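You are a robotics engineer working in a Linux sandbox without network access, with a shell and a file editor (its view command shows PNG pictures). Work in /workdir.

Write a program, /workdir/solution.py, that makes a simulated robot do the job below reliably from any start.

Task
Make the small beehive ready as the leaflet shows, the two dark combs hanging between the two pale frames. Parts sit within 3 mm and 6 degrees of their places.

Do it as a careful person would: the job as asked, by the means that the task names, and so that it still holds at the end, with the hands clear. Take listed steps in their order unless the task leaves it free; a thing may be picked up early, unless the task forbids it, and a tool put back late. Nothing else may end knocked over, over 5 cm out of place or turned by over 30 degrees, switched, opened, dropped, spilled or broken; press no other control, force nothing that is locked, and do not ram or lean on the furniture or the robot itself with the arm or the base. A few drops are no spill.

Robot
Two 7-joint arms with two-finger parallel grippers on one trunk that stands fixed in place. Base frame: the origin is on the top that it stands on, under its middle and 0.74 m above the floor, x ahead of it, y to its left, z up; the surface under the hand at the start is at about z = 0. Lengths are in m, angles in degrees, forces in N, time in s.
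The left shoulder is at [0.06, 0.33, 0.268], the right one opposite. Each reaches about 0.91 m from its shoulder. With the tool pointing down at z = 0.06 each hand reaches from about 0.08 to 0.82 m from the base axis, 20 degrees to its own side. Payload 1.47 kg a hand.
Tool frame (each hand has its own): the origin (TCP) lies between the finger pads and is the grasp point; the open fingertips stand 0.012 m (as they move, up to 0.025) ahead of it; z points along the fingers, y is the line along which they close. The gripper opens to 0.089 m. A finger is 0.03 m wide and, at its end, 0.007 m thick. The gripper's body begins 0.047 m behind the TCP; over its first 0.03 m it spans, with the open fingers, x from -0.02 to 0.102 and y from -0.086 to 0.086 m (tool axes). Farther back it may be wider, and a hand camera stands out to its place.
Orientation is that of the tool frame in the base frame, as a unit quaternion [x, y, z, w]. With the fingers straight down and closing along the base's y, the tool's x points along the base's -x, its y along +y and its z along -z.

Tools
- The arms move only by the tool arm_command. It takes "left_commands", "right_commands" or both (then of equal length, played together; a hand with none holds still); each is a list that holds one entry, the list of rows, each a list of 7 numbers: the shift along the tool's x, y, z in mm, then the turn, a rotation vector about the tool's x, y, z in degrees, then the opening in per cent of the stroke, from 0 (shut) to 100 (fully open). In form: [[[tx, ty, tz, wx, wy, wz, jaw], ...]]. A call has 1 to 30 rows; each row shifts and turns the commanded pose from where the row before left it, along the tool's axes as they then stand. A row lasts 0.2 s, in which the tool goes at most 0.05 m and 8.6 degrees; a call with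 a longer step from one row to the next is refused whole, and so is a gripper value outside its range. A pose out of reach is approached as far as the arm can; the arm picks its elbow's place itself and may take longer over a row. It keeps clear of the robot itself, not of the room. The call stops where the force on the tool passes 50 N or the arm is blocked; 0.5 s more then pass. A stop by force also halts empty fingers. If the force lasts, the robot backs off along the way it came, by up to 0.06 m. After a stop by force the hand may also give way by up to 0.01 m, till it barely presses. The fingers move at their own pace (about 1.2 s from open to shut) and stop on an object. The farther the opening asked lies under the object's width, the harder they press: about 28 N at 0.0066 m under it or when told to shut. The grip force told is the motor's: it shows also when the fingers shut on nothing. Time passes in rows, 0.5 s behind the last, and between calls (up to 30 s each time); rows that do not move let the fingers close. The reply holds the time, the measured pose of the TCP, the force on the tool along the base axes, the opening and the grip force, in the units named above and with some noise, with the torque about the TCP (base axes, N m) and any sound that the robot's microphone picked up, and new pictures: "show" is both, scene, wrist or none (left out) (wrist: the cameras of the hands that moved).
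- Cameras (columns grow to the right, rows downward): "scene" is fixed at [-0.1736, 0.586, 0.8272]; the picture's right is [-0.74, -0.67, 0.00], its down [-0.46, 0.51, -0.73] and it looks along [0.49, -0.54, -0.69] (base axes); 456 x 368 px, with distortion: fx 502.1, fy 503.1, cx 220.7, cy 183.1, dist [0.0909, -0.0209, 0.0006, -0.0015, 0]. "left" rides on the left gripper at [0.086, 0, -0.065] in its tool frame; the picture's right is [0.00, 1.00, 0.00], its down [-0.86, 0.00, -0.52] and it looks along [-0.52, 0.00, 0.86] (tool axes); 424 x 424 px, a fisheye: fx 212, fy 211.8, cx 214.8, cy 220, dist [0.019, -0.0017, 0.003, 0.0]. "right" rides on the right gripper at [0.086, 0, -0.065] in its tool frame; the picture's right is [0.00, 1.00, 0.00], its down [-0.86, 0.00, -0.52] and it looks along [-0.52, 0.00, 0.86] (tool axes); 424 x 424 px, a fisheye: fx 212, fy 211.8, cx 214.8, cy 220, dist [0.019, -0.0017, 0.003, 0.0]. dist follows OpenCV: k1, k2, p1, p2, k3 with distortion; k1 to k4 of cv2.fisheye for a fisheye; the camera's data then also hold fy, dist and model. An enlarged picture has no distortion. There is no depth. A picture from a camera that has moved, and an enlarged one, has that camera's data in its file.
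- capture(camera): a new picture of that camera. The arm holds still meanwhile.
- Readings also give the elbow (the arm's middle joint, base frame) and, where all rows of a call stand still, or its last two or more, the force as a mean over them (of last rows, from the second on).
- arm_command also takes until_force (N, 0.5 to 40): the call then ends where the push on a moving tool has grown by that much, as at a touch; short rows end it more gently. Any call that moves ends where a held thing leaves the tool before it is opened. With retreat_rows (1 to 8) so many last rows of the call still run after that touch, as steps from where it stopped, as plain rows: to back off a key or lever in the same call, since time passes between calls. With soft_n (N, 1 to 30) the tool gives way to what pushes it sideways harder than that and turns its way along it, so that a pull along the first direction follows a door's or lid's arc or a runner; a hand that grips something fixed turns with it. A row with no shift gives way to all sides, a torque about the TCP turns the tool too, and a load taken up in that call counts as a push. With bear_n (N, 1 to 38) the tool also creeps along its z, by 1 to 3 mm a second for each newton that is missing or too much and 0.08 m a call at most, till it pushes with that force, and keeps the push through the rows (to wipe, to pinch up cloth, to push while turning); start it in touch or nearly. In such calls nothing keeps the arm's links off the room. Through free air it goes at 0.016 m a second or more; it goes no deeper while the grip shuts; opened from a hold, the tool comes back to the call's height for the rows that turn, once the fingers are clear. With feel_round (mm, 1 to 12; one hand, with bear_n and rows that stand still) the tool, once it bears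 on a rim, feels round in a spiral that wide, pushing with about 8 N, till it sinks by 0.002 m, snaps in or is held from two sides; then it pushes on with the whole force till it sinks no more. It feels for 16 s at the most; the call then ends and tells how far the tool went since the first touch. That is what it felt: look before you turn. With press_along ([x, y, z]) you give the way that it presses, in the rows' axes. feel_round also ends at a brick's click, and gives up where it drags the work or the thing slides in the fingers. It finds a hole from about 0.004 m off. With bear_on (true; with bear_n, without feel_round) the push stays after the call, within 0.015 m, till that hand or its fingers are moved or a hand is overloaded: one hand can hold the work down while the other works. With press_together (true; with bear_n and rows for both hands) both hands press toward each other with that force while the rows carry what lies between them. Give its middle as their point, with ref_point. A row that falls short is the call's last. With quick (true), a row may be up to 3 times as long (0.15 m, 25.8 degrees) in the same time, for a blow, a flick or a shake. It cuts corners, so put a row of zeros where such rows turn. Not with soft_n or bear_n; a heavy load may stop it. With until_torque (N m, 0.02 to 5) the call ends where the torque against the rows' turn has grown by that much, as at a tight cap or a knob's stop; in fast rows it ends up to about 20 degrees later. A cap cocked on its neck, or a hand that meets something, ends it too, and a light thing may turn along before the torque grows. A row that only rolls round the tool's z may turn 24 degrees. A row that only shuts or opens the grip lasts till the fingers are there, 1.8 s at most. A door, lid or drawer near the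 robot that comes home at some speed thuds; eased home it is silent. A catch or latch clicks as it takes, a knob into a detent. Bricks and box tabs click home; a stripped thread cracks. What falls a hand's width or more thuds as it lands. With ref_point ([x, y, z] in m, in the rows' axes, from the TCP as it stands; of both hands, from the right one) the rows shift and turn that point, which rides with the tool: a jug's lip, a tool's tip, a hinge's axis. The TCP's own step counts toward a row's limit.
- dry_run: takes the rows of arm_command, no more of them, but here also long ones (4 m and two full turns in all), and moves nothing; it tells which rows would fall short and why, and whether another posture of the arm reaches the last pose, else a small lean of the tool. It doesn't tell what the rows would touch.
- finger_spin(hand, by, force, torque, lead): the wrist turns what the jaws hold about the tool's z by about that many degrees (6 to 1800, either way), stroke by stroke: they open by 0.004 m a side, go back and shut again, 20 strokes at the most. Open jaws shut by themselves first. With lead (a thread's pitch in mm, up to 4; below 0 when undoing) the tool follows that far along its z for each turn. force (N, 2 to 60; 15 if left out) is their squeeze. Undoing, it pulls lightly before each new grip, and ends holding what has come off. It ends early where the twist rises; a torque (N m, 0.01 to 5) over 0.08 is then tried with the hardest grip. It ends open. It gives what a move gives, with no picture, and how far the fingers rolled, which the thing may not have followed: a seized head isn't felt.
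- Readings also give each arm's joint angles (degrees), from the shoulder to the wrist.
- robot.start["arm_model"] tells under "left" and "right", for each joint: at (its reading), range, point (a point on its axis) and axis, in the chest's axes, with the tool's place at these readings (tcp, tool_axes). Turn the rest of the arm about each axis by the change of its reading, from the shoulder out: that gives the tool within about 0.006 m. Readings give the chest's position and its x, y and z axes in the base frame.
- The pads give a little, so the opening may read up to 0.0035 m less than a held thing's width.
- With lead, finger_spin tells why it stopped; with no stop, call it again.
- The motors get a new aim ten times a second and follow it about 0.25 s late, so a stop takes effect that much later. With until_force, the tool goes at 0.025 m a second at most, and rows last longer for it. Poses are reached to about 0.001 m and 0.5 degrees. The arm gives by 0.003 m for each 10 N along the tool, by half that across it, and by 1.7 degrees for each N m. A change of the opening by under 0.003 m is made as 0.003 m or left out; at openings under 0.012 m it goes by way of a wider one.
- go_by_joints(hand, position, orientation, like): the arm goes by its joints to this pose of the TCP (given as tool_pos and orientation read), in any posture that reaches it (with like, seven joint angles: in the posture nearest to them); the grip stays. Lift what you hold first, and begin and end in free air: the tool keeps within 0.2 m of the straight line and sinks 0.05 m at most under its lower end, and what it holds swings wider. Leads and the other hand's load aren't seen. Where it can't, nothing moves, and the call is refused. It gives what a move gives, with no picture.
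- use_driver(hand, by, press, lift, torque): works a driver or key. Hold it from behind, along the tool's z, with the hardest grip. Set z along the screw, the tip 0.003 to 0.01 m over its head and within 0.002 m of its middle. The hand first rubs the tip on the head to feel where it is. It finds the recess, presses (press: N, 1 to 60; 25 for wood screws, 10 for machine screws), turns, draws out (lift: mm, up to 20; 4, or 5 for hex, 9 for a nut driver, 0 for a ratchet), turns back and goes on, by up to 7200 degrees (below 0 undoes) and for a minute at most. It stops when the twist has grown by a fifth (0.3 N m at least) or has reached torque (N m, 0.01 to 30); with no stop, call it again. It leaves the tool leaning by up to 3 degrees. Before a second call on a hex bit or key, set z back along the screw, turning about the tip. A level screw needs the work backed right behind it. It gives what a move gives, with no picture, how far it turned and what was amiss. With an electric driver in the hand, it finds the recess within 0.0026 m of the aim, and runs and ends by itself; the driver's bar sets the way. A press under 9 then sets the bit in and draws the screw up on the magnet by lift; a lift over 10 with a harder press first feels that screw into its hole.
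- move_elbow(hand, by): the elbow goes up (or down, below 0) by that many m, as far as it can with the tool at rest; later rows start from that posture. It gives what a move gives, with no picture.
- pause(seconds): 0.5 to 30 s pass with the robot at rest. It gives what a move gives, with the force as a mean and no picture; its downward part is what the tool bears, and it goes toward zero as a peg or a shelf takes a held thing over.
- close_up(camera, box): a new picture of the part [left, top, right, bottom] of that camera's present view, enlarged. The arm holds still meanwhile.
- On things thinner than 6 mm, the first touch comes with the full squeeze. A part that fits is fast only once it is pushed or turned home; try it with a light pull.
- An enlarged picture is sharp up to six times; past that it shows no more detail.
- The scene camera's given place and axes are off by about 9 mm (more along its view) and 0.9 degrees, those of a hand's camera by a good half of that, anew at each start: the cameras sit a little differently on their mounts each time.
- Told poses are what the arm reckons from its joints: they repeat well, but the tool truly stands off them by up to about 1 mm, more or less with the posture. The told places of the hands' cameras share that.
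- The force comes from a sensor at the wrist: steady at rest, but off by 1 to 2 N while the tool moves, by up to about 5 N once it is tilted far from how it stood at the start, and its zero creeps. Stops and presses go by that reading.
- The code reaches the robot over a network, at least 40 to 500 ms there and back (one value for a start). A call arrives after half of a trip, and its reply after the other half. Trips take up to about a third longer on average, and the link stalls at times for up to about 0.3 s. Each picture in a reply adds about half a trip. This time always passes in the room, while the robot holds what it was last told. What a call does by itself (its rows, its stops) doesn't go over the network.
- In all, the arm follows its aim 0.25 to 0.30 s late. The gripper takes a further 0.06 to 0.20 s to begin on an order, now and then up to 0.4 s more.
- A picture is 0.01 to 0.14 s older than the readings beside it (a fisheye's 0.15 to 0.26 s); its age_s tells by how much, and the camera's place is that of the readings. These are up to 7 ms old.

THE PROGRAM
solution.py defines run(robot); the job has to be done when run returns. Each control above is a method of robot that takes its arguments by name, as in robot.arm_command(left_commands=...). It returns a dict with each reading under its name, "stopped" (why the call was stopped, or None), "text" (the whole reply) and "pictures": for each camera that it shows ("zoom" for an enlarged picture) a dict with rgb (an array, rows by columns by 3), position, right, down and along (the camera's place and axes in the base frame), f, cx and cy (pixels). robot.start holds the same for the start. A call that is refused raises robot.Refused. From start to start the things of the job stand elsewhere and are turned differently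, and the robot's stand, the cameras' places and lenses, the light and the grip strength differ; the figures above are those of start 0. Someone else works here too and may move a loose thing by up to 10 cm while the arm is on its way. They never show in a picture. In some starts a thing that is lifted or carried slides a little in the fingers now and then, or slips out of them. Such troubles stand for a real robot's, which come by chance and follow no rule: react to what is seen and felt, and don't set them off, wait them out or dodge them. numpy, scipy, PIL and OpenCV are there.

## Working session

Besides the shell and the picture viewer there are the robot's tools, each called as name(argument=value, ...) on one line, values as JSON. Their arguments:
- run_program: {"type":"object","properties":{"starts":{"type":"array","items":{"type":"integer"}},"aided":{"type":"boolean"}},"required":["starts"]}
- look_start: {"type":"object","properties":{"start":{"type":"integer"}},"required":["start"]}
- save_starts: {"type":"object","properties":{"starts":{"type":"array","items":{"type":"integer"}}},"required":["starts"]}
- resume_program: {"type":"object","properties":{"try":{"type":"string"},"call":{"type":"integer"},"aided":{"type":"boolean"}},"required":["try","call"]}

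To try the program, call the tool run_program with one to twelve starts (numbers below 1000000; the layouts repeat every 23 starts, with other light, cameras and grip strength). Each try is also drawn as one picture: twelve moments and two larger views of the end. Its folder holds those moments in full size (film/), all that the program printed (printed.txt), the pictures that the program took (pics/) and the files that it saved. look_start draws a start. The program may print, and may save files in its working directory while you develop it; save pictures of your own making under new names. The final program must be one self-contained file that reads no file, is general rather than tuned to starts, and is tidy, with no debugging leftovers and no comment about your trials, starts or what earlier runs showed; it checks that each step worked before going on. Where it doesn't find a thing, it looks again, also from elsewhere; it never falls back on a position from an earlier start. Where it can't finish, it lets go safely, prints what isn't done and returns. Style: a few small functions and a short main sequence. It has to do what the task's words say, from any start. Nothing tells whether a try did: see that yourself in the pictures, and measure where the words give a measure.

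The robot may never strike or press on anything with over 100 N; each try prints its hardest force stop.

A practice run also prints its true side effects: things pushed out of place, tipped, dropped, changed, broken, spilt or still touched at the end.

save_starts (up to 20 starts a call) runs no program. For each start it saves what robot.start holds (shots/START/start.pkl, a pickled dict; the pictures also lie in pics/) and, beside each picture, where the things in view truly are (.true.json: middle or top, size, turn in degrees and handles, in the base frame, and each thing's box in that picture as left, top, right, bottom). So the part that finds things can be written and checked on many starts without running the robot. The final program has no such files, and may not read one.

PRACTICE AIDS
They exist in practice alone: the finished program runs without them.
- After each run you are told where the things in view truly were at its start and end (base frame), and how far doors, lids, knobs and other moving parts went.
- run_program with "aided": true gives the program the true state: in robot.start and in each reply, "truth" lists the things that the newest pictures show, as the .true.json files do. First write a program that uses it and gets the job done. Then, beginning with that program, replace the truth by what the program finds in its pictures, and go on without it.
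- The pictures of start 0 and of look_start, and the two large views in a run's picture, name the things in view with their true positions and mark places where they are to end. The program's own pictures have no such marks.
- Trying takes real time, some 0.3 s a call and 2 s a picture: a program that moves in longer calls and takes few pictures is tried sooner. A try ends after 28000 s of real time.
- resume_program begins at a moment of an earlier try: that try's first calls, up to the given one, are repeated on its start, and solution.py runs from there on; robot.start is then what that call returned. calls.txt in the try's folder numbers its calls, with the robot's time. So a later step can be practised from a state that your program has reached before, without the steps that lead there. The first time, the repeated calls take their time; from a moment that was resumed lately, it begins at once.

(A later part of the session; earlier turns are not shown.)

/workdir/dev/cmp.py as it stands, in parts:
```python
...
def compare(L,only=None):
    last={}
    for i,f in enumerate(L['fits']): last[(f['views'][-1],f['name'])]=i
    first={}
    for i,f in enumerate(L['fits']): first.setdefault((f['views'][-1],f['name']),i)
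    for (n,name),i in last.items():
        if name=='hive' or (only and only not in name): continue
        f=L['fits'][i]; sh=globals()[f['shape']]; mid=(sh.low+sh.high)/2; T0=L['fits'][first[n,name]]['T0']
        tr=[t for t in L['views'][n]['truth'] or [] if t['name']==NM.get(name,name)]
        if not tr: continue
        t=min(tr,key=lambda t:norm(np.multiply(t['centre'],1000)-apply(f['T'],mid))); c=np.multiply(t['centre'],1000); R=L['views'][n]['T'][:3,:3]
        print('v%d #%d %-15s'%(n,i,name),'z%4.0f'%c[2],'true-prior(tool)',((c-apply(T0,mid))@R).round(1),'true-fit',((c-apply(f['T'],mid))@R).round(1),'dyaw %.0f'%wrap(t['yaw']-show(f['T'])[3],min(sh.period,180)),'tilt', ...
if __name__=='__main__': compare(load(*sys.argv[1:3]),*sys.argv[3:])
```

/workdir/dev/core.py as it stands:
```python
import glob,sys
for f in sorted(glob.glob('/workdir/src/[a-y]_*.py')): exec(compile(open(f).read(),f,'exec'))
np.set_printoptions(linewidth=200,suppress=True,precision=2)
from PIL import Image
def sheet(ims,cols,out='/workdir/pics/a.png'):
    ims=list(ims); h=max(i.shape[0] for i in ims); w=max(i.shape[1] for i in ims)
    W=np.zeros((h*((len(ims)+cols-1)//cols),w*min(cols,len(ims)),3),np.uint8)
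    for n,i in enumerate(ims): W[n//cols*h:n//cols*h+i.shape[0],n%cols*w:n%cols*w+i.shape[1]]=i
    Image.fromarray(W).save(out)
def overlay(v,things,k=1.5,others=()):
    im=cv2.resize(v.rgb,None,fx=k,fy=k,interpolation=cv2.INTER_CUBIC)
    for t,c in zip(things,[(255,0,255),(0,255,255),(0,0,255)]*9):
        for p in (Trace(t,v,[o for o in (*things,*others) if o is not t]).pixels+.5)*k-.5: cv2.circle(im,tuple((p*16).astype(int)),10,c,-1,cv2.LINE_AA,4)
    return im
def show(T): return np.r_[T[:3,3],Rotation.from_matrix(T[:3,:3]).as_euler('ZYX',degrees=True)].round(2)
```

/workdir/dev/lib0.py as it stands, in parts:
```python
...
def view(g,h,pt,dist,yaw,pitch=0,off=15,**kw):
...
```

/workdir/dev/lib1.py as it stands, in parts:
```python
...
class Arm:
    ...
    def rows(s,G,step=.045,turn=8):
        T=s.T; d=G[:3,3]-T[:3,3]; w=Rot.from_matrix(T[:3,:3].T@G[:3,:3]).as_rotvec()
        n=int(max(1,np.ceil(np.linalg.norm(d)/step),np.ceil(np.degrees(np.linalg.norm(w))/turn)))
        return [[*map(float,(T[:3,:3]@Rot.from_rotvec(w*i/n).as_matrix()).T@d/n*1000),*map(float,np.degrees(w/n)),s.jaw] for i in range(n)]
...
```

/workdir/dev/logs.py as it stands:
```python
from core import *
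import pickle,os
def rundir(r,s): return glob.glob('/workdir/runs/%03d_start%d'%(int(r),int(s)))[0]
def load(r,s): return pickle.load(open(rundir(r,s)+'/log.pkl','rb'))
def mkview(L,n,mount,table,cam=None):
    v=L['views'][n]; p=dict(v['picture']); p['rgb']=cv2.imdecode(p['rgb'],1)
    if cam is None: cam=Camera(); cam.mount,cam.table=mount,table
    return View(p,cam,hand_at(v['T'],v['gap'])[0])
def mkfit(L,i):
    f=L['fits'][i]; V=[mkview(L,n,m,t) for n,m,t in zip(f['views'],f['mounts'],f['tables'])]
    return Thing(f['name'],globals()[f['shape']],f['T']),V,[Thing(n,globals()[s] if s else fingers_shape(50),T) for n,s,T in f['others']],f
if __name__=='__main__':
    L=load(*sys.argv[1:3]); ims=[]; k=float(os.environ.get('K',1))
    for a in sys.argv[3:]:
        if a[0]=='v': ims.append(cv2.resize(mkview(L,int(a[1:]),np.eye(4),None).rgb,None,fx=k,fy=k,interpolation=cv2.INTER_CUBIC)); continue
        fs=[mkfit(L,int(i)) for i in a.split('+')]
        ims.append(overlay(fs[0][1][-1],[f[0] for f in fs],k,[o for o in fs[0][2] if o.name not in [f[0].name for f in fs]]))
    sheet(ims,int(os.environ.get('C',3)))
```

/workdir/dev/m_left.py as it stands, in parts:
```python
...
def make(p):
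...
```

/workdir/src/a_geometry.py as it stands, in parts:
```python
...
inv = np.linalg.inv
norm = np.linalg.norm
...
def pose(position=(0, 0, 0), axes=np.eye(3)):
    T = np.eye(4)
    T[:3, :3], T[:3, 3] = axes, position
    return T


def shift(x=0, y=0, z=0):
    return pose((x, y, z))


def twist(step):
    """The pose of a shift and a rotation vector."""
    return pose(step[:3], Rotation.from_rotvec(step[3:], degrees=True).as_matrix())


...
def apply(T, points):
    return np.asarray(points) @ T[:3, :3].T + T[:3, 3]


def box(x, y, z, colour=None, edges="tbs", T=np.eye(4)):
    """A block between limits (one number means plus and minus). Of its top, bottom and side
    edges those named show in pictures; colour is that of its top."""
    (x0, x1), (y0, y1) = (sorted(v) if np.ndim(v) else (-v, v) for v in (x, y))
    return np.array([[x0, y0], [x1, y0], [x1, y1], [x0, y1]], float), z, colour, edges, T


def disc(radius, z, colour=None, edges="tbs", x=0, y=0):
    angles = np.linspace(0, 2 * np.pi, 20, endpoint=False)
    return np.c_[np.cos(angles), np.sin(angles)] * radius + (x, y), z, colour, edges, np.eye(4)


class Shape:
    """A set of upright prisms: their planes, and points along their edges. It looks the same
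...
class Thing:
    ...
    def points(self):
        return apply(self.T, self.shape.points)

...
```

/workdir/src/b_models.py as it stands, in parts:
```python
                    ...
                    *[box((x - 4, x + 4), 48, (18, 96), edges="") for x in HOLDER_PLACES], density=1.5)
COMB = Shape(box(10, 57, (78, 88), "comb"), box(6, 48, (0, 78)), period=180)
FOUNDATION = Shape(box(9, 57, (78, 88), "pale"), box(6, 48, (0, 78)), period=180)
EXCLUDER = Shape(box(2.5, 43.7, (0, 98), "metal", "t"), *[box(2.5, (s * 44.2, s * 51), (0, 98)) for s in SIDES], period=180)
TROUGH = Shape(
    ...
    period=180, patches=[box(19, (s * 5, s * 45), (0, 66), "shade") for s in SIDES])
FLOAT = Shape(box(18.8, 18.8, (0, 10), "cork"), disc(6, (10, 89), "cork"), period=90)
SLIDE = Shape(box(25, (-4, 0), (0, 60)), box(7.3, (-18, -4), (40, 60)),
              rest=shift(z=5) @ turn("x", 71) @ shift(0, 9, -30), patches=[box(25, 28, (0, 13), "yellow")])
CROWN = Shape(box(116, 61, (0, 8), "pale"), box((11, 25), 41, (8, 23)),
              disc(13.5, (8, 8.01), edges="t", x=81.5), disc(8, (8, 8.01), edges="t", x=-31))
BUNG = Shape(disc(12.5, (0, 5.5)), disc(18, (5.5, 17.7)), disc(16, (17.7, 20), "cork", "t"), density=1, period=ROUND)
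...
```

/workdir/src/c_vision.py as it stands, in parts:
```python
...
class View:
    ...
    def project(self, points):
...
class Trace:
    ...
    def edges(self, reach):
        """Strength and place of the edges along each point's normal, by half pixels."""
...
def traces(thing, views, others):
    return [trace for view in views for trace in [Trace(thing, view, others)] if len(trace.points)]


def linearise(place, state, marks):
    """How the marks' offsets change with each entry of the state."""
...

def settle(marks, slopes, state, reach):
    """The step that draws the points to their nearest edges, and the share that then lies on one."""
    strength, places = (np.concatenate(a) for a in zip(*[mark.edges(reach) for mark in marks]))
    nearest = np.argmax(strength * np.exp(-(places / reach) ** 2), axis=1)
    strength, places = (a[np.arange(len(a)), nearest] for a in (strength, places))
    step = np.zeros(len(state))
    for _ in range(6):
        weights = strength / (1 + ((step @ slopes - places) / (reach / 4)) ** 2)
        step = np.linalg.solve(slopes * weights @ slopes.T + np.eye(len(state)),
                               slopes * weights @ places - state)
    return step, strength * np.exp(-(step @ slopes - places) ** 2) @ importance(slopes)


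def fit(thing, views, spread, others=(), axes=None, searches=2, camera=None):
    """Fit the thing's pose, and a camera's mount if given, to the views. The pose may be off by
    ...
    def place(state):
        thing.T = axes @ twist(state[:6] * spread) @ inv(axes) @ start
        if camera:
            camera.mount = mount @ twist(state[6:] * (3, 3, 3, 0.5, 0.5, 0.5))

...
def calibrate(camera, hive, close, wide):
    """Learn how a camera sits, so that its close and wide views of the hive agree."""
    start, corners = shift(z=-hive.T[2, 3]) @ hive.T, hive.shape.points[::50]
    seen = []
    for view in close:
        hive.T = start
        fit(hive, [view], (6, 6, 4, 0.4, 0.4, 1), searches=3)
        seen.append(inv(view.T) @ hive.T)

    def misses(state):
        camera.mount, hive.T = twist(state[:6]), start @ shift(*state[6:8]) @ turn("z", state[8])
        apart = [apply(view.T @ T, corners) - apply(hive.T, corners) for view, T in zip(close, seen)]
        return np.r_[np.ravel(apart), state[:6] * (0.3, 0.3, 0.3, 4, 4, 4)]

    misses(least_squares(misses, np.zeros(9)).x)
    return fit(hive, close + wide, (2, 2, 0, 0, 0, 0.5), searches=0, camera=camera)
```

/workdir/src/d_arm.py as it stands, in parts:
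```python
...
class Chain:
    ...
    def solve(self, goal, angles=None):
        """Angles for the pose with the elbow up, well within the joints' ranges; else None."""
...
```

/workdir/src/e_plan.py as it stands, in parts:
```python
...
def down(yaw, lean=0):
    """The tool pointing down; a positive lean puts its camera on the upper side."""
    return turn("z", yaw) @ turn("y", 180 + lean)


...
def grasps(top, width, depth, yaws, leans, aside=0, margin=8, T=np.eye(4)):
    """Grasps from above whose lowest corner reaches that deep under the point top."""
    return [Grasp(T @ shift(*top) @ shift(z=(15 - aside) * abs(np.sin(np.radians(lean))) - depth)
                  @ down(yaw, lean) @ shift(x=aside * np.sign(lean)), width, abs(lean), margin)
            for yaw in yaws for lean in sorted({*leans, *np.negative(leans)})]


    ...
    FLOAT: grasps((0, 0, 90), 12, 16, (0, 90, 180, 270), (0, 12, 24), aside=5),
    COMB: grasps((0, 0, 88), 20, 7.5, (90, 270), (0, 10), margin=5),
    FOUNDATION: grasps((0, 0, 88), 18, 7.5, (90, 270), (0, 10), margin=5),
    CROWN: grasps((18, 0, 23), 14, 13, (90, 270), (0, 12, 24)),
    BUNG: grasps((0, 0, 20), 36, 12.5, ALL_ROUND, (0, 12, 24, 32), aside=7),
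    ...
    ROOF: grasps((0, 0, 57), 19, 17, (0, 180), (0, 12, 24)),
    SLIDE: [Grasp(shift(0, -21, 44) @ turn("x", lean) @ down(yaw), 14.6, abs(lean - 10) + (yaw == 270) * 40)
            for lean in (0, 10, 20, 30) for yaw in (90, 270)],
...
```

```bash
cd /workdir/dev; sed 's/  */ /g' ../runs/016_start5/log.txt | grep -E "fit|=====|done|STOP" | sed -n '60,200p' | grep -vE "hive" | cut -c1-150
```

```text
 239.7 fit#51 float [32] share 0.84 d [ 1.2 -0.2 3.1 -0.2 1.5 0. ] at [ 308.7 -110.2 18.8 90.6 -0.3 1.6] 
 239.7 done float [-0.4 -0. 3.6 1.4 -0.3 -0.1]
 239.7 ===== float [381.8 312.8 1.9 -7.9 0. 0. ]
 246.1 fit#52 float [33] share 0.76 d [-0.3 -0.9 -0.6 0. -0.1 0.6] at [381.6 312. 1.3 -7.2 -0. 0. ] 
 248.6 fit#53 float [34] share 0.76 d [-0.2 0.4 -0.3 0. -0. -0.1] at [381.4 312.4 1. -7.3 -0.1 0.1] 
 248.6 fit#54 float [34] share 0.75 d [ 0. 0.1 -0.1 -0. -0. 0. ] at [381.4 312.4 0.9 -7.3 -0.1 0.1] 
 248.6 fit#55 float [33, 34] share 0.65 d [ 0.2 -0.3 0.3 0. 0. 0.1] at [381.5 312.1 1.3 -7.3 -0.1 0.1] 
 264.2 fit#56 float [35] share 0.65 d [-0.8 0.1 -0.3 0. -0.4 -0.1] at [ 357.8 -109.1 155.1 90.8 -0.3 0.4] 
 264.2 fit#57 float [35] share 0.68 d [ 0. 0. -0. 0. -0. -0.] at [ 357.8 -109.1 155.1 90.8 -0.3 0.5] 
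 264.2 fit#60 feeder trough [35] share 0.62 d [-0.2 0.2 0. 0. 0. -0.1] at [ 333.7 -109.3 12.9 90.7 -0.1 0.2] 
 269.7 fit#61 float [36] share 0.63 d [-0.2 0.4 0. 0.2 0. -0.2] at [ 358.2 -109.7 92.6 91. 0. 0.5] 
 269.7 fit#62 float [36] share 0.67 d [-0.4 0. 0.3 -0. 0.2 -0. ] at [ 358. -109.8 92.3 91. 0. 0.3] 
 269.7 fit#65 feeder trough [36] share 0.74 d [ 0.2 -0.1 0.2 0. 0. -0. ] at [ 333.6 -109.5 13.2 90.7 -0.1 0.2] 
 281.3 l ar 8 3 [ 359.5 -109.1 116. 0.6 -0.3 -179.8] gap 12.1 F [ 0.1 -0.1 0.7] STOP row 5 (left hand): touch
 286.6 fit#66 float [37] share 0.57 d [-0.1 0.4 0.3 -0.2 -0. 0. ] at [ 358.5 -108.7 15.7 91. -0.2 0. ] 
 286.6 fit#67 float [37] share 0.88 d [ 2.2 0.2 4.3 -0. 0.2 -0.4] at [ 360.4 -108.5 20.1 90.6 -0.2 0.3] 
 286.6 done float [ 0.6 -1.8 4.6 0. -0.1 -0.1]
 286.6 ===== pale frame [290.3 79.3 18. -85.7 0. 0. ]
 294.1 fit#68 pale frame [38] share 0.72 d [-0.2 -0.6 -0.1 -0. 0.1 0.1] at [290. 78.7 17.9 -85.6 -0. -0.1] 
 296.3 fit#69 pale frame [39] share 0.71 d [ 0.2 0.1 0. -0. 0. 0. ] at [290.2 78.8 17.9 -85.6 -0. -0.1] 
 296.3 fit#70 pale frame [39] share 0.71 d [-0. 0. 0. -0. 0. -0.] at [290.2 78.8 17.9 -85.6 -0. -0.2] 
 296.3 fit#71 pale frame [38, 39] share 0.70 d [-0.1 -0.1 0. -0. 0.1 -0. ] at [290. 78.7 17.9 -85.6 -0. -0.2] 
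 309.6 fit#72 pale frame [40] share 0.62 d [-0.8 0.2 0.3 0. -0.5 -0.1] at [ 335.4 -167.5 155.4 -89.2 -0.2 0.7] 
 309.6 fit#73 pale frame [40] share 0.67 d [-0.1 -0. 0.2 -0. -0.1 -0. ] at [ 335.6 -167.5 155.2 -89.2 -0.2 0.7] 
 318.7 fit#76 pale frame [41] share 0.77 d [ 0.1 -0.1 -0.1 0. -0. 0. ] at [ 332.7 -170.1 44.5 -89.2 -0.2 -0. ] 
 318.7 fit#77 pale frame [41] share 0.80 d [ 0.1 -0. -0.2 0. 0.1 0. ] at [ 332.4 -170.2 44.7 -89.2 -0.2 -0.2] 
 325.9 l ar 6 3 [ 332.6 -169. 127. -179.4 -0.5 179.9] gap 18.0 F [0. 0.2 0.9] STOP row 6 (left hand): touch
 331.3 fit#80 pale frame [42] share 0.79 d [-0. -0.3 0.3 0. -0.2 -0. ] at [ 334.1 -169.1 22.9 -89.3 0.1 0.3] 
 331.3 fit#81 pale frame [42] share 0.86 d [ 0.3 -0.3 1.6 -0.4 -0.7 -0.1] at [ 334.9 -169.7 24.5 -89.4 -0.3 0.9] 
 331.3 done pale frame [ 0.8 -0.1 0.3 0.3 0.1 0. ]
 331.3 ===== comb [296.3 -0.5 18. -85.7 0. 0. ]
 335.9 fit#82 comb [43] share 0.46 d [-0.5 -0.5 -0.2 -0. 0.1 -1.8] at [295.7 -1. 17.8 -87.5 -0. -0.1] 
 338.1 fit#83 comb [44] share 0.42 d [ 0.6 -0. 0. 0. -0.1 -0.2] at [296.5 -1. 17.9 -87.7 -0. 0. ] 
 338.1 fit#84 comb [44] share 0.44 d [-0.1 0. 0.1 -0. -0.1 -0. ] at [296.5 -1. 18. -87.7 -0. 0.1] 
 338.1 fit#85 comb [43, 44] share 0.39 d [-0.2 0. 0. -0. -0. 0.1] at [296.3 -1. 17.9 -87.6 -0. 0. ] 
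 350.2 fit#86 comb [45] share 0.58 d [-0.8 0.9 0.7 0.2 -0. -0.4] at [ 335.9 -203.1 154.1 -89.1 -0.1 0.2] 
 350.2 fit#87 comb [45] share 0.68 d [-0.2 0. 0.3 0. -0.1 -0. ] at [ 336.1 -203.1 153.8 -89. -0.2 0.3] 
 357.6 fit#90 comb [46] share 0.63 d [ 0.3 -0.1 -0. -0. 0.1 0.4] at [ 332.6 -204.5 44.4 -89.3 -0. -0.3] 
 357.6 fit#91 comb [46] share 0.66 d [ 0.1 -0. -0.3 -0. 0.2 0. ] at [ 332.2 -204.5 44.7 -89.4 -0. -0.4] 
 368.1 l ar 8 3 [ 334.9 -205.2 126.9 -179.4 -0.3 179.8] gap 18.0 F [-0.4 0.5 0.6] STOP row 8 (left hand): touch
 373.2 fit#94 comb [47] share 0.68 d [-1. -0.3 -0.4 0. 0.3 -0.1] at [ 333.7 -204.7 22.3 -89.6 0. -0.5] 
 373.2 fit#95 comb [47] share 0.69 d [-0.3 -0.2 0.3 -0.2 0.3 -0. ] at [ 333.2 -205.1 22.6 -89.6 -0.2 -0.8] 
 373.2 done comb [ 0.5 -0.8 -0.4 -0.5 0. -0.2]
 373.2 ===== comb [287.4 119.2 18. -85.7 0. 0. ]
 377.9 fit#96 comb [48] share 0.46 d [ 0.2 0.1 -0.2 0. 0.1 0.1] at [287.5 119.3 17.8 -85.6 0. -0.1] 
 380.2 fit#97 comb [49] share 0.53 d [-0. 0.5 -0. -0. 0.1 0. ] at [287.4 119.7 17.8 -85.6 0. -0.2] 
 380.2 fit#98 comb [49] share 0.54 d [-0. 0. -0.1 0. 0. -0. ] at [287.4 119.8 17.7 -85.6 0. -0.2] 
 380.2 fit#99 comb [48, 49] share 0.47 d [-0.1 -0.2 -0.2 0. 0.1 -0.2] at [287.2 119.6 17.6 -85.8 0. -0.3] 
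 394.9 fit#100 comb [50] share 0.45 d [-0.7 -0.3 0.1 -0.1 -0.6 0. ] at [ 333.5 -239.6 154.5 90.7 0.2 0.7] 
 394.9 fit#101 comb [50] share 0.55 d [-0.6 -0. 0. -0. 0.3 -0. ] at [ 333.4 -239.6 154.5 90.7 0.3 0.4] 
 402.4 fit#104 comb [51] share 0.70 d [ 0.2 0.1 0.2 0.1 -0.2 -0.2] at [ 333.2 -239.5 44.6 90.8 -0.3 0. ] 
 402.4 fit#105 comb [51] share 0.77 d [-0.4 0. 0.7 0. -0.5 0. ] at [ 332. -239.6 43.8 90.8 -0.3 0.6] 
 408.5 l ar 9 3 [ 335.1 -240.8 135.9 0.2 -1.1 -179.7] gap 18.0 F [-2. 0.1 -0.6] STOP row 9 (left hand): touch
 413.2 l ar 7 3 [ 335.1 -240.6 127.9 0.2 -1.1 -179.8] gap 18.0 F [ 0. -0.2 1. ] STOP row 7 (left hand): touch
 418.6 fit#108 comb [52] share 0.54 d [ 0.4 -0.1 -0.3 -0. -0.2 0.4] at [ 334.7 -240.2 23. 90.8 -0.1 -0. ] 
 418.6 fit#109 comb [52] share 0.64 d [-0.1 -0.2 -1.6 0.4 0.5 -1. ] at [ 334.2 -240.1 21.3 89.7 -0.5 0.4] 
 418.6 done comb [ 0. 0.4 -1.9 0.4 -0.5 -0.9]
 418.6 ===== pale frame [293.3 39.4 18. -85.7 0. 0. ]
 428.8 fit#110 pale frame [53] share 0.77 d [ 0.8 -1.7 0.1 -0. -0. -0.1] at [294.2 37.8 18.1 -85.8 -0. 0. ] 
 431.0 fit#111 pale frame [54] share 0.73 d [-0.2 -0.1 0. -0. 0.1 0. ] at [293.9 37.7 18.1 -85.8 -0. -0. ] 
 431.0 fit#112 pale frame [54] share 0.73 d [-0. -0. 0.1 -0. 0. 0. ] at [293.9 37.7 18.2 -85.8 -0. -0.1] 
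 431.0 fit#113 pale frame [53, 54] share 0.72 d [-0. 0. 0.1 -0. 0. -0. ] at [293.9 37.7 18.2 -85.8 -0. -0.1] 
 444.3 fit#114 pale frame [55] share 0.65 d [ 0.2 -0.2 0.3 -0.1 -0.2 -0.1] at [ 335. -275.6 154.6 90.9 -0. 0.2] 
 444.3 fit#115 pale frame [55] share 0.70 d [-0. -0. 0.1 -0. -0.1 -0. ] at [ 334.9 -275.6 154.6 90.9 -0. 0.2] 
 451.6 fit#118 pale frame [56] share 0.73 d [ 0.5 -0. -0.4 0.1 0.3 -0. ] at [ 337.7 -277. 45.4 90.3 0. -0.4] 
 451.6 fit#119 pale frame [56] share 0.78 d [ 0.4 0. -0.9 0. 0.7 0. ] at [ 339.1 -277. 46.3 90.3 0. -1.1] 
 458.8 r ar 7 3 [ 334.8 -277.1 128.9 0.7 0. 180. ] gap 18.0 F [0.1 0.6 0.5] STOP row 6 (right hand): touch
 463.8 fit#122 pale frame [57] share 0.74 d [ 0.4 0.2 -0.1 -0. -0.4 0. ] at [ 336.3 -276.6 23.1 90.8 0. -0.4] 
 463.8 fit#123 pale frame [57] share 0.82 d [ 1.2 0.1 1.4 0.2 -1. 0. ] at [ 338.3 -276.4 24.5 90.8 -0.1 -1.3] 
 463.8 done pale frame [ 0.2 -2.6 1.4 -1.3 -0.1 0.2]
 463.8 ===== entrance slide [517.1 166.8 2.6 -71.6 0. 71. ]
 473.3 fit#124 entrance slide [58] share 0.83 d [ 0.9 0.5 1.1 -0.2 -0.1 0.8] at [517.8 167.7 3.7 -70.8 -0.2 71.1] 
 476.3 fit#125 entrance slide [59] share 0.84 d [-0.1 0. 0. 0.2 0.2 -0.1] at [517.7 167.8 3.6 -70.9 0. 70.9] 
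 476.3 fit#126 entrance slide [59] share 0.84 d [-0. 0. -0. 0.1 0. -0. ] at [517.7 167.7 3.6 -70.9 0.1 70.9] 
 476.3 fit#127 entrance slide [58, 59] share 0.83 d [ 0.1 0. 0.1 0.1 -0. -0. ] at [517.8 167.8 3.7 -70.9 0.1 71. ] 
 495.6 fit#128 entrance slide [60] share 0.60 d [ 2.1 -1.4 -0.4 -0.3 -0.4 -0.4] at [382.4 41.5 246.4 -0.3 -0.2 50.2] 
 497.6 fit#129 entrance slide [61] share 0.58 d [-0. 0.1 0.2 -0.1 -0. 0. ] at [382.4 41.6 246.5 -0.3 -0.2 50.1] 
 497.6 fit#130 entrance slide [61] share 0.67 d [-0. 2.8 0.5 -1. -0.1 0.7] at [382.1 44.2 246.5 0.4 -0.4 49. ] 
 497.6 fit#131 entrance slide [60, 61] share 0.54 d [ 0. 0. -0.1 0.1 -0.4 0.1] at [382.2 44.2 246.4 0.5 -0.8 49.1] 
 514.2 fit#132 entrance slide [62] share 0.60 d [-0.2 -0.2 -0.4 0.1 0.1 -0. ] at [ 411.3 -230.4 159.6 90.5 0.1 -0.1] 
 514.2 fit#133 entrance slide [62] share 0.68 d [ 2. -0.1 -1.5 0. -1.4 0. ] at [ 412.2 -230.3 161.3 90.5 0.1 1.3] 
 521.3 fit#136 entrance slide [63] share 0.73 d [ 0.6 0.4 -0.7 -0.1 0.4 0. ] at [ 410.4 -231.4 59.8 91. -0.1 -0.3] 
 521.3 fit#137 entrance slide [63] share 0.75 d [ 0.5 -0. -0.3 0. -0.2 0. ] at [ 410.7 -231.4 60.1 91. -0.1 -0.1] 
 530.4 r ar 8 3 [ 426.7 -231. 78.9 0.2 8.8 -179.9] gap 13.9 F [0. 0.2 0.1] STOP row 6 (right hand): touch
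 536.2 fit#140 entrance slide [64] share 0.51 d [ 0.1 -0. -0.2 -0.2 -0.2 0.3] at [ 404. -231.2 12.1 90.6 -0. -0.5] 
 536.2 fit#141 entrance slide [64] share 0.56 d [-0.1 -0.1 -0.5 -0.4 -0.5 0.2] at [ 404.2 -231.6 11.5 90.7 0.4 -1. ] 
 536.2 done entrance slide [ 0.3 -0.3 -0.3 -0.5 -0. 0.1]
 536.2 ===== crown board [ 274. -480.9 0.1 -87.6 0. 0. ]
 541.6 fit#142 crown board [65] share 0.74 d [-0.2 1.1 0.3 -0.2 -0.1 -0.4] at [ 273.8 -479.8 0.4 -88. -0.2 0.1] 
 544.7 fit#143 crown board [66] share 0.75 d [-0.5 -0.3 0.3 0. -0.1 -0.1] at [ 273.4 -480.1 0.7 -88.1 -0.2 0.2] 
 544.7 fit#144 crown board [66] share 0.75 d [-0. -0. 0. 0. -0. -0.] at [ 273.4 -480.2 0.7 -88.2 -0.2 0.2] 
 544.7 fit#145 crown board [65, 66] share 0.74 d [ 0.2 0.3 -0.1 -0.1 -0.1 0.1] at [ 273.6 -479.9 0.6 -88. -0.2 0.2] 
```

```bash
cd /workdir/dev; K=1.15 C=3 python3 logs.py 16 5 82 85 87 91 142 145
```

```text
(no output)
```

View /workdir/pics/a.png

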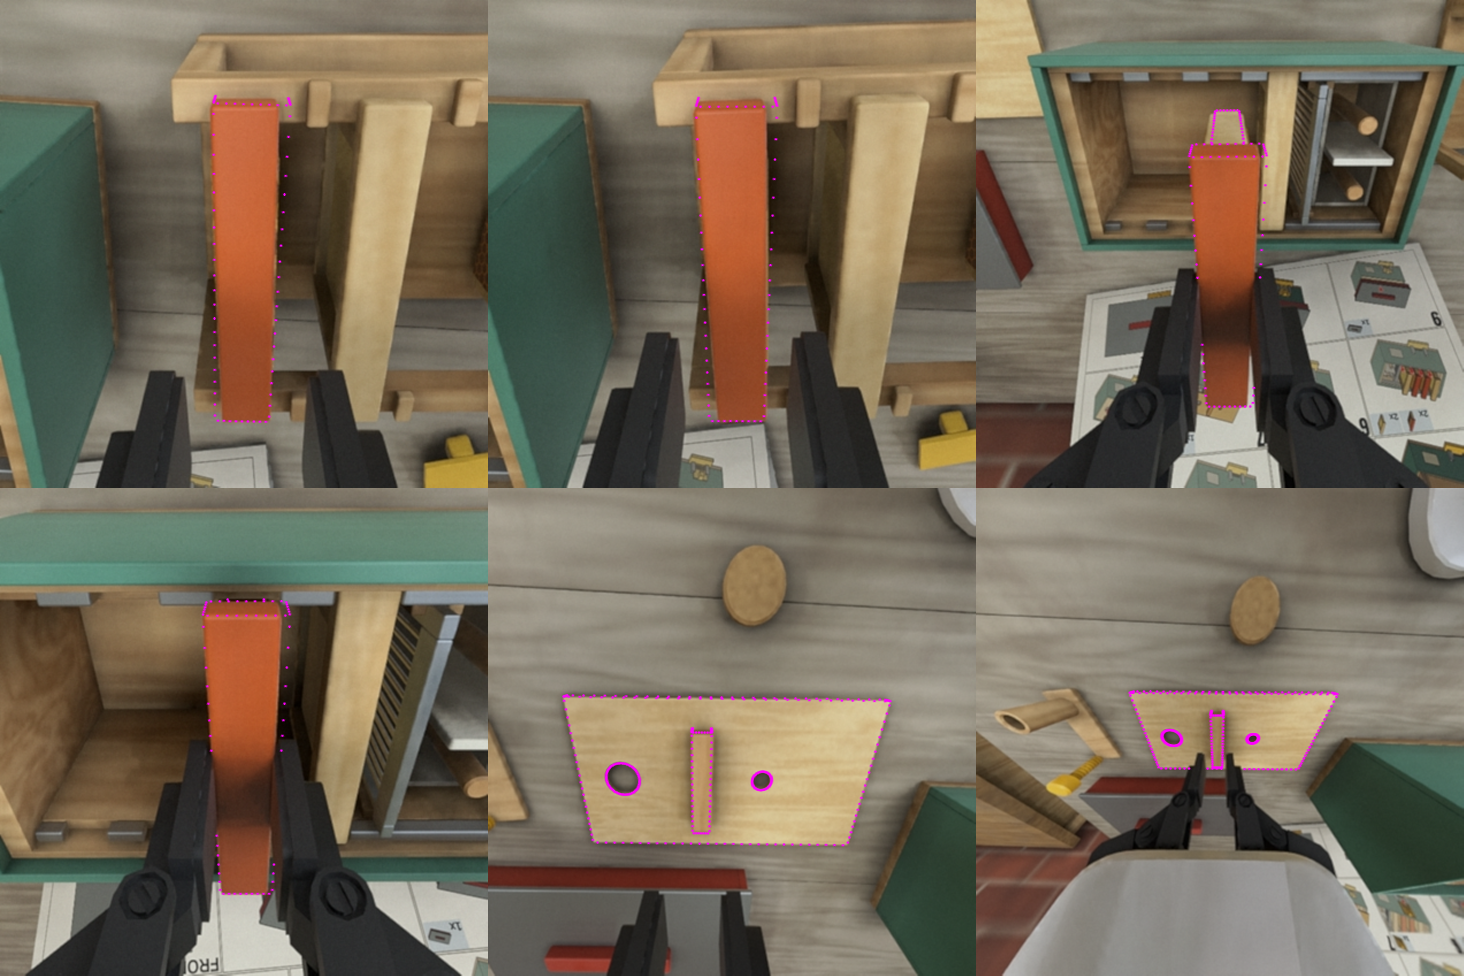

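```bash
cd /workdir/dev; cat > dims.py <<'EOF'
from logs import *
def refine(make,par,refs,reaches=(5,4,3,3,2,2),free=None,spread=(1,1,1,1,1,1),pic=True,k=1.15,cols=3):
    "refs: list of (run,start,fit index)"
    free=free or list(par); cache={}; items=[]
    for r,s,i in refs:
        if (r,s) not in cache: cache[r,s]=load(r,s)
        th,V,others,f=mkfit(cache[r,s],i); items.append((th,V,others))
    n=len(free)
    for reach in reaches:
        sh=make(**par); alts=[make(**{**par,p:par[p]+.001}) for p in free]; rows=[]
        for j,(th,V,others) in enumerate(items):
            th.shape=sh; T0=th.T; A=shift(*th.middle)
            def place(st): th.T=A@twist(st*spread)@inv(A)@T0
            marks=traces(th,V,others); S=linearise(place,np.zeros(6),marks); P=[]
            for m in marks:
                idx=[np.argmin(norm(sh.points-p,axis=1)+1e3*~sh.shown) for p in m.points]
                P.append([((m.view.project(apply(th.T,a.points[idx]))-m.pixels)*m.across).sum(1)/.001 if len(a.points)==len(sh.points) else np.zeros(len(idx)) for a in alts])
            P=np.concatenate(P,axis=1)
            st,pl=(np.concatenate(a) for a in zip(*[m.edges(reach) for m in marks])); ne=np.argmax(st*np.exp(-(pl/reach)**2),axis=1); st,pl=(a[np.arange(len(a)),ne] for a in (st,pl))
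            J=np.zeros((n+6*len(items),len(st))); J[:n]=P; J[n+6*j:n+6*j+6]=S; rows.append((J,st,pl,A,T0))
        J=np.concatenate([r[0] for r in rows],axis=1); st=np.concatenate([r[1] for r in rows]); pl=np.concatenate([r[2] for r in rows]); x=np.zeros(len(J))
        for _ in range(8):
            w=st/(1+((x@J-pl)/(reach/4))**2); H=J*w@J.T+np.eye(len(J)); x=np.linalg.solve(H,J*w@pl)
        for a,p in enumerate(free): par[p]+=x[a]
        for j,(th,_,_) in enumerate(items): th.T=rows[j][3]@twist(x[n+6*j:n+6*j+6]*spread)@inv(rows[j][3])@rows[j][4]
    print({p:(round(par[p],2),round(s,2)) for p,s in zip(free,np.sqrt(np.diag(inv(H))))},'share %.2f'%np.mean(st*np.exp(-(x@J-pl)**2)))
    for th,_,_ in items: th.shape=make(**par)
    if pic: sheet([overlay(V[-1],[th],k,o) for th,V,o in items[:6]],cols)
    return items
EOF
cat > t1.py <<'EOF'
from dims import *
mk=lambda w,l,t,bw,bl: Shape(box(w,l,(88-t,88),'comb'),box(bw,bl,(0,88-t)))
refine(mk,dict(w=9.,l=57.,t=10.,bw=7.5,bl=48.),[(16,5,i) for i in (73,77,71,81,115,119,113,123)],free=['l','t','bw','bl'],pic=False)
refine(mk,dict(w=9.,l=57.,t=10.,bw=7.5,bl=48.),[(16,5,i) for i in (87,101,95,85,91,99,105,109)],free=['l','t','bw','bl'],pic=False)
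mk=lambda a,b,t,h0,h1,hl,ht,r1,x1,r2,x2: Shape(box(a,b,(0,t)),box((h0,h1),hl,(t,ht)),disc(r1,(t,t+.01),edges='t',x=x1),disc(r2,(t,t+.01),edges='t',x=x2))
refine(mk,dict(a=116.,b=61.,t=8.,h0=10.,h1=26.,hl=41.,ht=23.,r1=13.5,x1=81.5,r2=8.,x2=-31.),[(16,5,i) for i in (145,)],free='t h0 h1 hl r1 x1 r2 x2 b'.split(),pic=False)
L=load(16,5); ims=[]
for i in (73,87,101):
    th,V,o,f=mkfit(L,i); ims.append(cv2.resize(V[0].rgb[60:200,150:280],None,fx=3,fy=3,interpolation=cv2.INTER_CUBIC))
sheet(ims,3)
EOF
OMP_NUM_THREADS=1 python3 t1.py
```

```text
{'l': (np.float64(55.93), np.float64(0.21)), 't': (np.float64(10.64), np.float64(0.28)), 'bw': (np.float64(7.97), np.float64(0.08)), 'bl': (np.float64(47.96), np.float64(0.28))} share 0.77
{'l': (np.float64(55.42), np.float64(0.22)), 't': (np.float64(10.12), np.float64(0.26)), 'bw': (np.float64(7.93), np.float64(0.09)), 'bl': (np.float64(48.24), np.float64(0.34))} share 0.69
{'t': (np.float64(5.08), np.float64(0.45)), 'h0': (np.float64(9.92), np.float64(0.34)), 'h1': (np.float64(24.77), np.float64(0.33)), 'hl': (np.float64(40.14), np.float64(0.29)), 'r1': (np.float64(13.64), np.float64(0.11)), 'x1': (np.float64(81.36), np.float64(0.23)), 'r2': (np.float64(7.11), np.float64(0.12)), 'x2': (np.float64(-30.81), np.float64(0.27)), 'b': (np.float64(60.76), np.float64(0.15))} share 0.85
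```

```bash
cd /workdir/src; python3 - <<'EOF'
import re
s=open('b_models.py').read()
s=s.replace('COMB = Shape(box(10, 57, (78, 88), "comb"), box(6, 48, (0, 78)), period=180)\nFOUNDATION = Shape(box(9, 57, (78, 88), "pale"), box(6, 48, (0, 78)), period=180)\n',
 'COMB, FOUNDATION = (Shape(box(8.9, 56.5, (77.8, 88), colour), box(8, 48, (0, 77.8)), period=180)\n                    for colour in ("comb", "pale"))\n')
s=s.replace('disc(6, (10, 89), "cork")','disc(6, (10, 90), "cork")')
s=s.replace('box((11, 25), 41, (8, 23))','box((10, 25.6), 40.3, (8, 23))').replace('disc(8, (8, 8.01), edges="t", x=-31)','disc(7.3, (8, 8.01), edges="t", x=-31)')
s=s.replace('box(7.3, (-18, -4), (40, 60))','box(7, (-18, -4), (40, 60))')
open('b_models.py','w').write(s)
s=open('e_plan.py').read()
s=s.replace('COMB: grasps((0, 0, 88), 20,','COMB: grasps((0, 0, 88), 18,').replace('grasps((18, 0, 23), 14,','grasps((18, 0, 23), 16,').replace('down(yaw), 14.6,','down(yaw), 14,')
open('e_plan.py','w').write(s)
s=open('c_vision.py').read()
s=s.replace('''def settle(marks, slopes, state, reach):''','''def settle(marks, slopes, state, reach, firmness):''')
s=s.replace('''slopes * weights @ slopes.T + np.eye(len(state)),
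                               slopes * weights @ places - state)''','''slopes * weights @ slopes.T + firmness * np.eye(len(state)),
                               slopes * weights @ places - firmness * state)''')
s=s.replace("settle(marks, slopes, state, reach)\n","settle(marks, slopes, state, reach, 1 if searches else 25)\n")
s=s.replace("return fit(hive, close + wide, (2, 2, 0, 0, 0, 0.5), searches=0, camera=camera)","return fit(hive, close + wide, (10, 10, 0, 0, 0, 2.5), searches=0, camera=camera)").replace("state[6:] * (3, 3, 3, 0.5, 0.5, 0.5)","state[6:] * (15, 15, 15, 2.5, 2.5, 2.5)")
open('c_vision.py','w').write(s)
EOF
cd ../dev; cat > t_slip.py <<'EOF'
from logs import *
import time
def grip_axes(tool,part):
    y,z=tool[:3,1],part.T[:3,2]; x=np.cross(y,z); x/=norm(x)
    return pose(apply(tool,(0,0,15)),np.c_[x,y,np.cross(x,y)])
def trial(th,V,o,slip,far):
    T=th.T; A=grip_axes(V[0].hand.T,th); th.T=A@inv(twist(slip))@inv(A)@T; A=grip_axes(V[0].hand.T,th)
    a=fit(th,V,far,o,A,0); Ta=th.T; b=fit(th,V,far,o,A,3); Tb=th.T; th.T=T
    e=lambda X: norm(apply(X,th.shape.points)-th.points,axis=1).max()
    return a,e(Ta),b,e(Tb)
if __name__=='__main__':
  rng=np.random.default_rng(1)
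  for r,s in [a.split(':') for a in sys.argv[1:]]:
    L=load(r,s); last={}
    for i,f in enumerate(L['fits']):
        if f['axes'] is not None: last[f['views'][0]]=i
    for i in last.values():
        th,V,o,f=mkfit(L,i); far=(4,.3,4,.3,4,4 if th.shape is FLOAT else .3)
        q=fit(th,V,far,o,grip_axes(V[0].hand.T,th),0); t0=time.time()
        z=trial(th,V,o,np.zeros(6),far)
        R=np.array([trial(th,V,o,rng.uniform(-1,1,6)*(8,0,8,0,8,10*(th.shape is FLOAT)),far) for _ in range(10)])
        print(i,'%-15s'%th.name,'none: near %.2f far %.2f (e %.1f)'%(z[0],z[2],z[3]),'| slip near max %.2f'%R[:,0].max(),'far e',np.sort(R[:,3])[[4,7,8,9]].round(1),'far share',np.sort(R[:,2])[[0,4]],'%.2fs'%((time.time()-t0)/11),flush=True)
EOF
OMP_NUM_THREADS=1 python3 t_slip.py 16:5
```

```text
13 queen excluder  none: near 0.70 far 0.69 (e 0.2) | slip near max 0.56 far e [0.2 0.2 0.3 0.3] far share [0.68 0.69] 0.08s
17 queen excluder  none: near 0.68 far 0.68 (e 0.0) | slip near max 0.50 far e [3.2 3.4 3.9 4.4] far share [0.64 0.68] 0.09s
27 feeder trough   none: near 0.52 far 0.53 (e 0.4) | slip near max 0.35 far e [0.4 0.4 0.4 0.4] far share [0.52 0.53] 0.16s
31 feeder trough   none: near 0.56 far 0.57 (e 0.2) | slip near max 0.35 far e [0.2 0.2 0.2 0.2] far share [0.56 0.57] 0.18s
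41 float           none: near 0.62 far 0.70 (e 1.6) | slip near max 0.45 far e [ 2.   5.3  9.8 11.6] far share [0.45 0.6 ] 0.11s
46 float           none: near 0.47 far 0.69 (e 4.6) | slip near max 0.51 far e [ 6.   6.4  8.3 12.6] far share [0.27 0.66] 0.08s
57 float           none: near 0.65 far 0.64 (e 0.3) | slip near max 0.38 far e [2.2 4.3 5.8 9.4] far share [0.44 0.63] 0.08s
62 float           none: near 0.67 far 0.67 (e 0.7) | slip near max 0.49 far e [0.8 8.4 8.4 9.2] far share [0.52 0.65] 0.09s
73 pale frame      none: near 0.72 far 0.72 (e 0.1) | slip near max 0.54 far e [0.1 0.1 0.1 0.1] far share [0.72 0.72] 0.06s
77 pale frame      none: near 0.73 far 0.73 (e 0.5) | slip near max 0.74 far e [0.6 5.6 5.7 5.7] far share [0.58 0.69] 0.05s
87 comb            none: near 0.62 far 0.78 (e 0.8) | slip near max 0.44 far e [0.9 0.9 0.9 5.8] far share [0.6  0.78] 0.07s
91 comb            none: near 0.55 far 0.73 (e 2.8) | slip near max 0.51 far e [ 2.7  7.2 11.7 13.6] far share [0.6  0.71] 0.05s
101 comb            none: near 0.56 far 0.65 (e 1.0) | slip near max 0.53 far e [ 0.8  3.3 22.9 22.9] far share [0.55 0.65] 0.06s
105 comb            none: near 0.65 far 0.70 (e 3.4) | slip near max 0.54 far e [ 4.8  6.6 13.6 13.8] far share [0.67 0.7 ] 0.06s
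115 pale frame      none: near 0.73 far 0.73 (e 0.3) | slip near max 0.65 far e [0.3 0.4 4.8 4.8] far share [0.63 0.73] 0.08s
119 pale frame      none: near 0.82 far 0.83 (e 0.5) | slip near max 0.47 far e [ 0.5  4.7  5.4 24.7] far share [0.4  0.82] 0.05s
133 entrance slide  none: near 0.65 far 0.73 (e 1.5) | slip near max 0.51 far e [1.6 1.6 2.6 6.4] far share [0.64 0.71] 0.05s
137 entrance slide  none: near 0.71 far 0.65 (e 2.7) | slip near max 0.56 far e [2.2 2.7 2.7 2.9] far share [0.63 0.66] 0.05s
```

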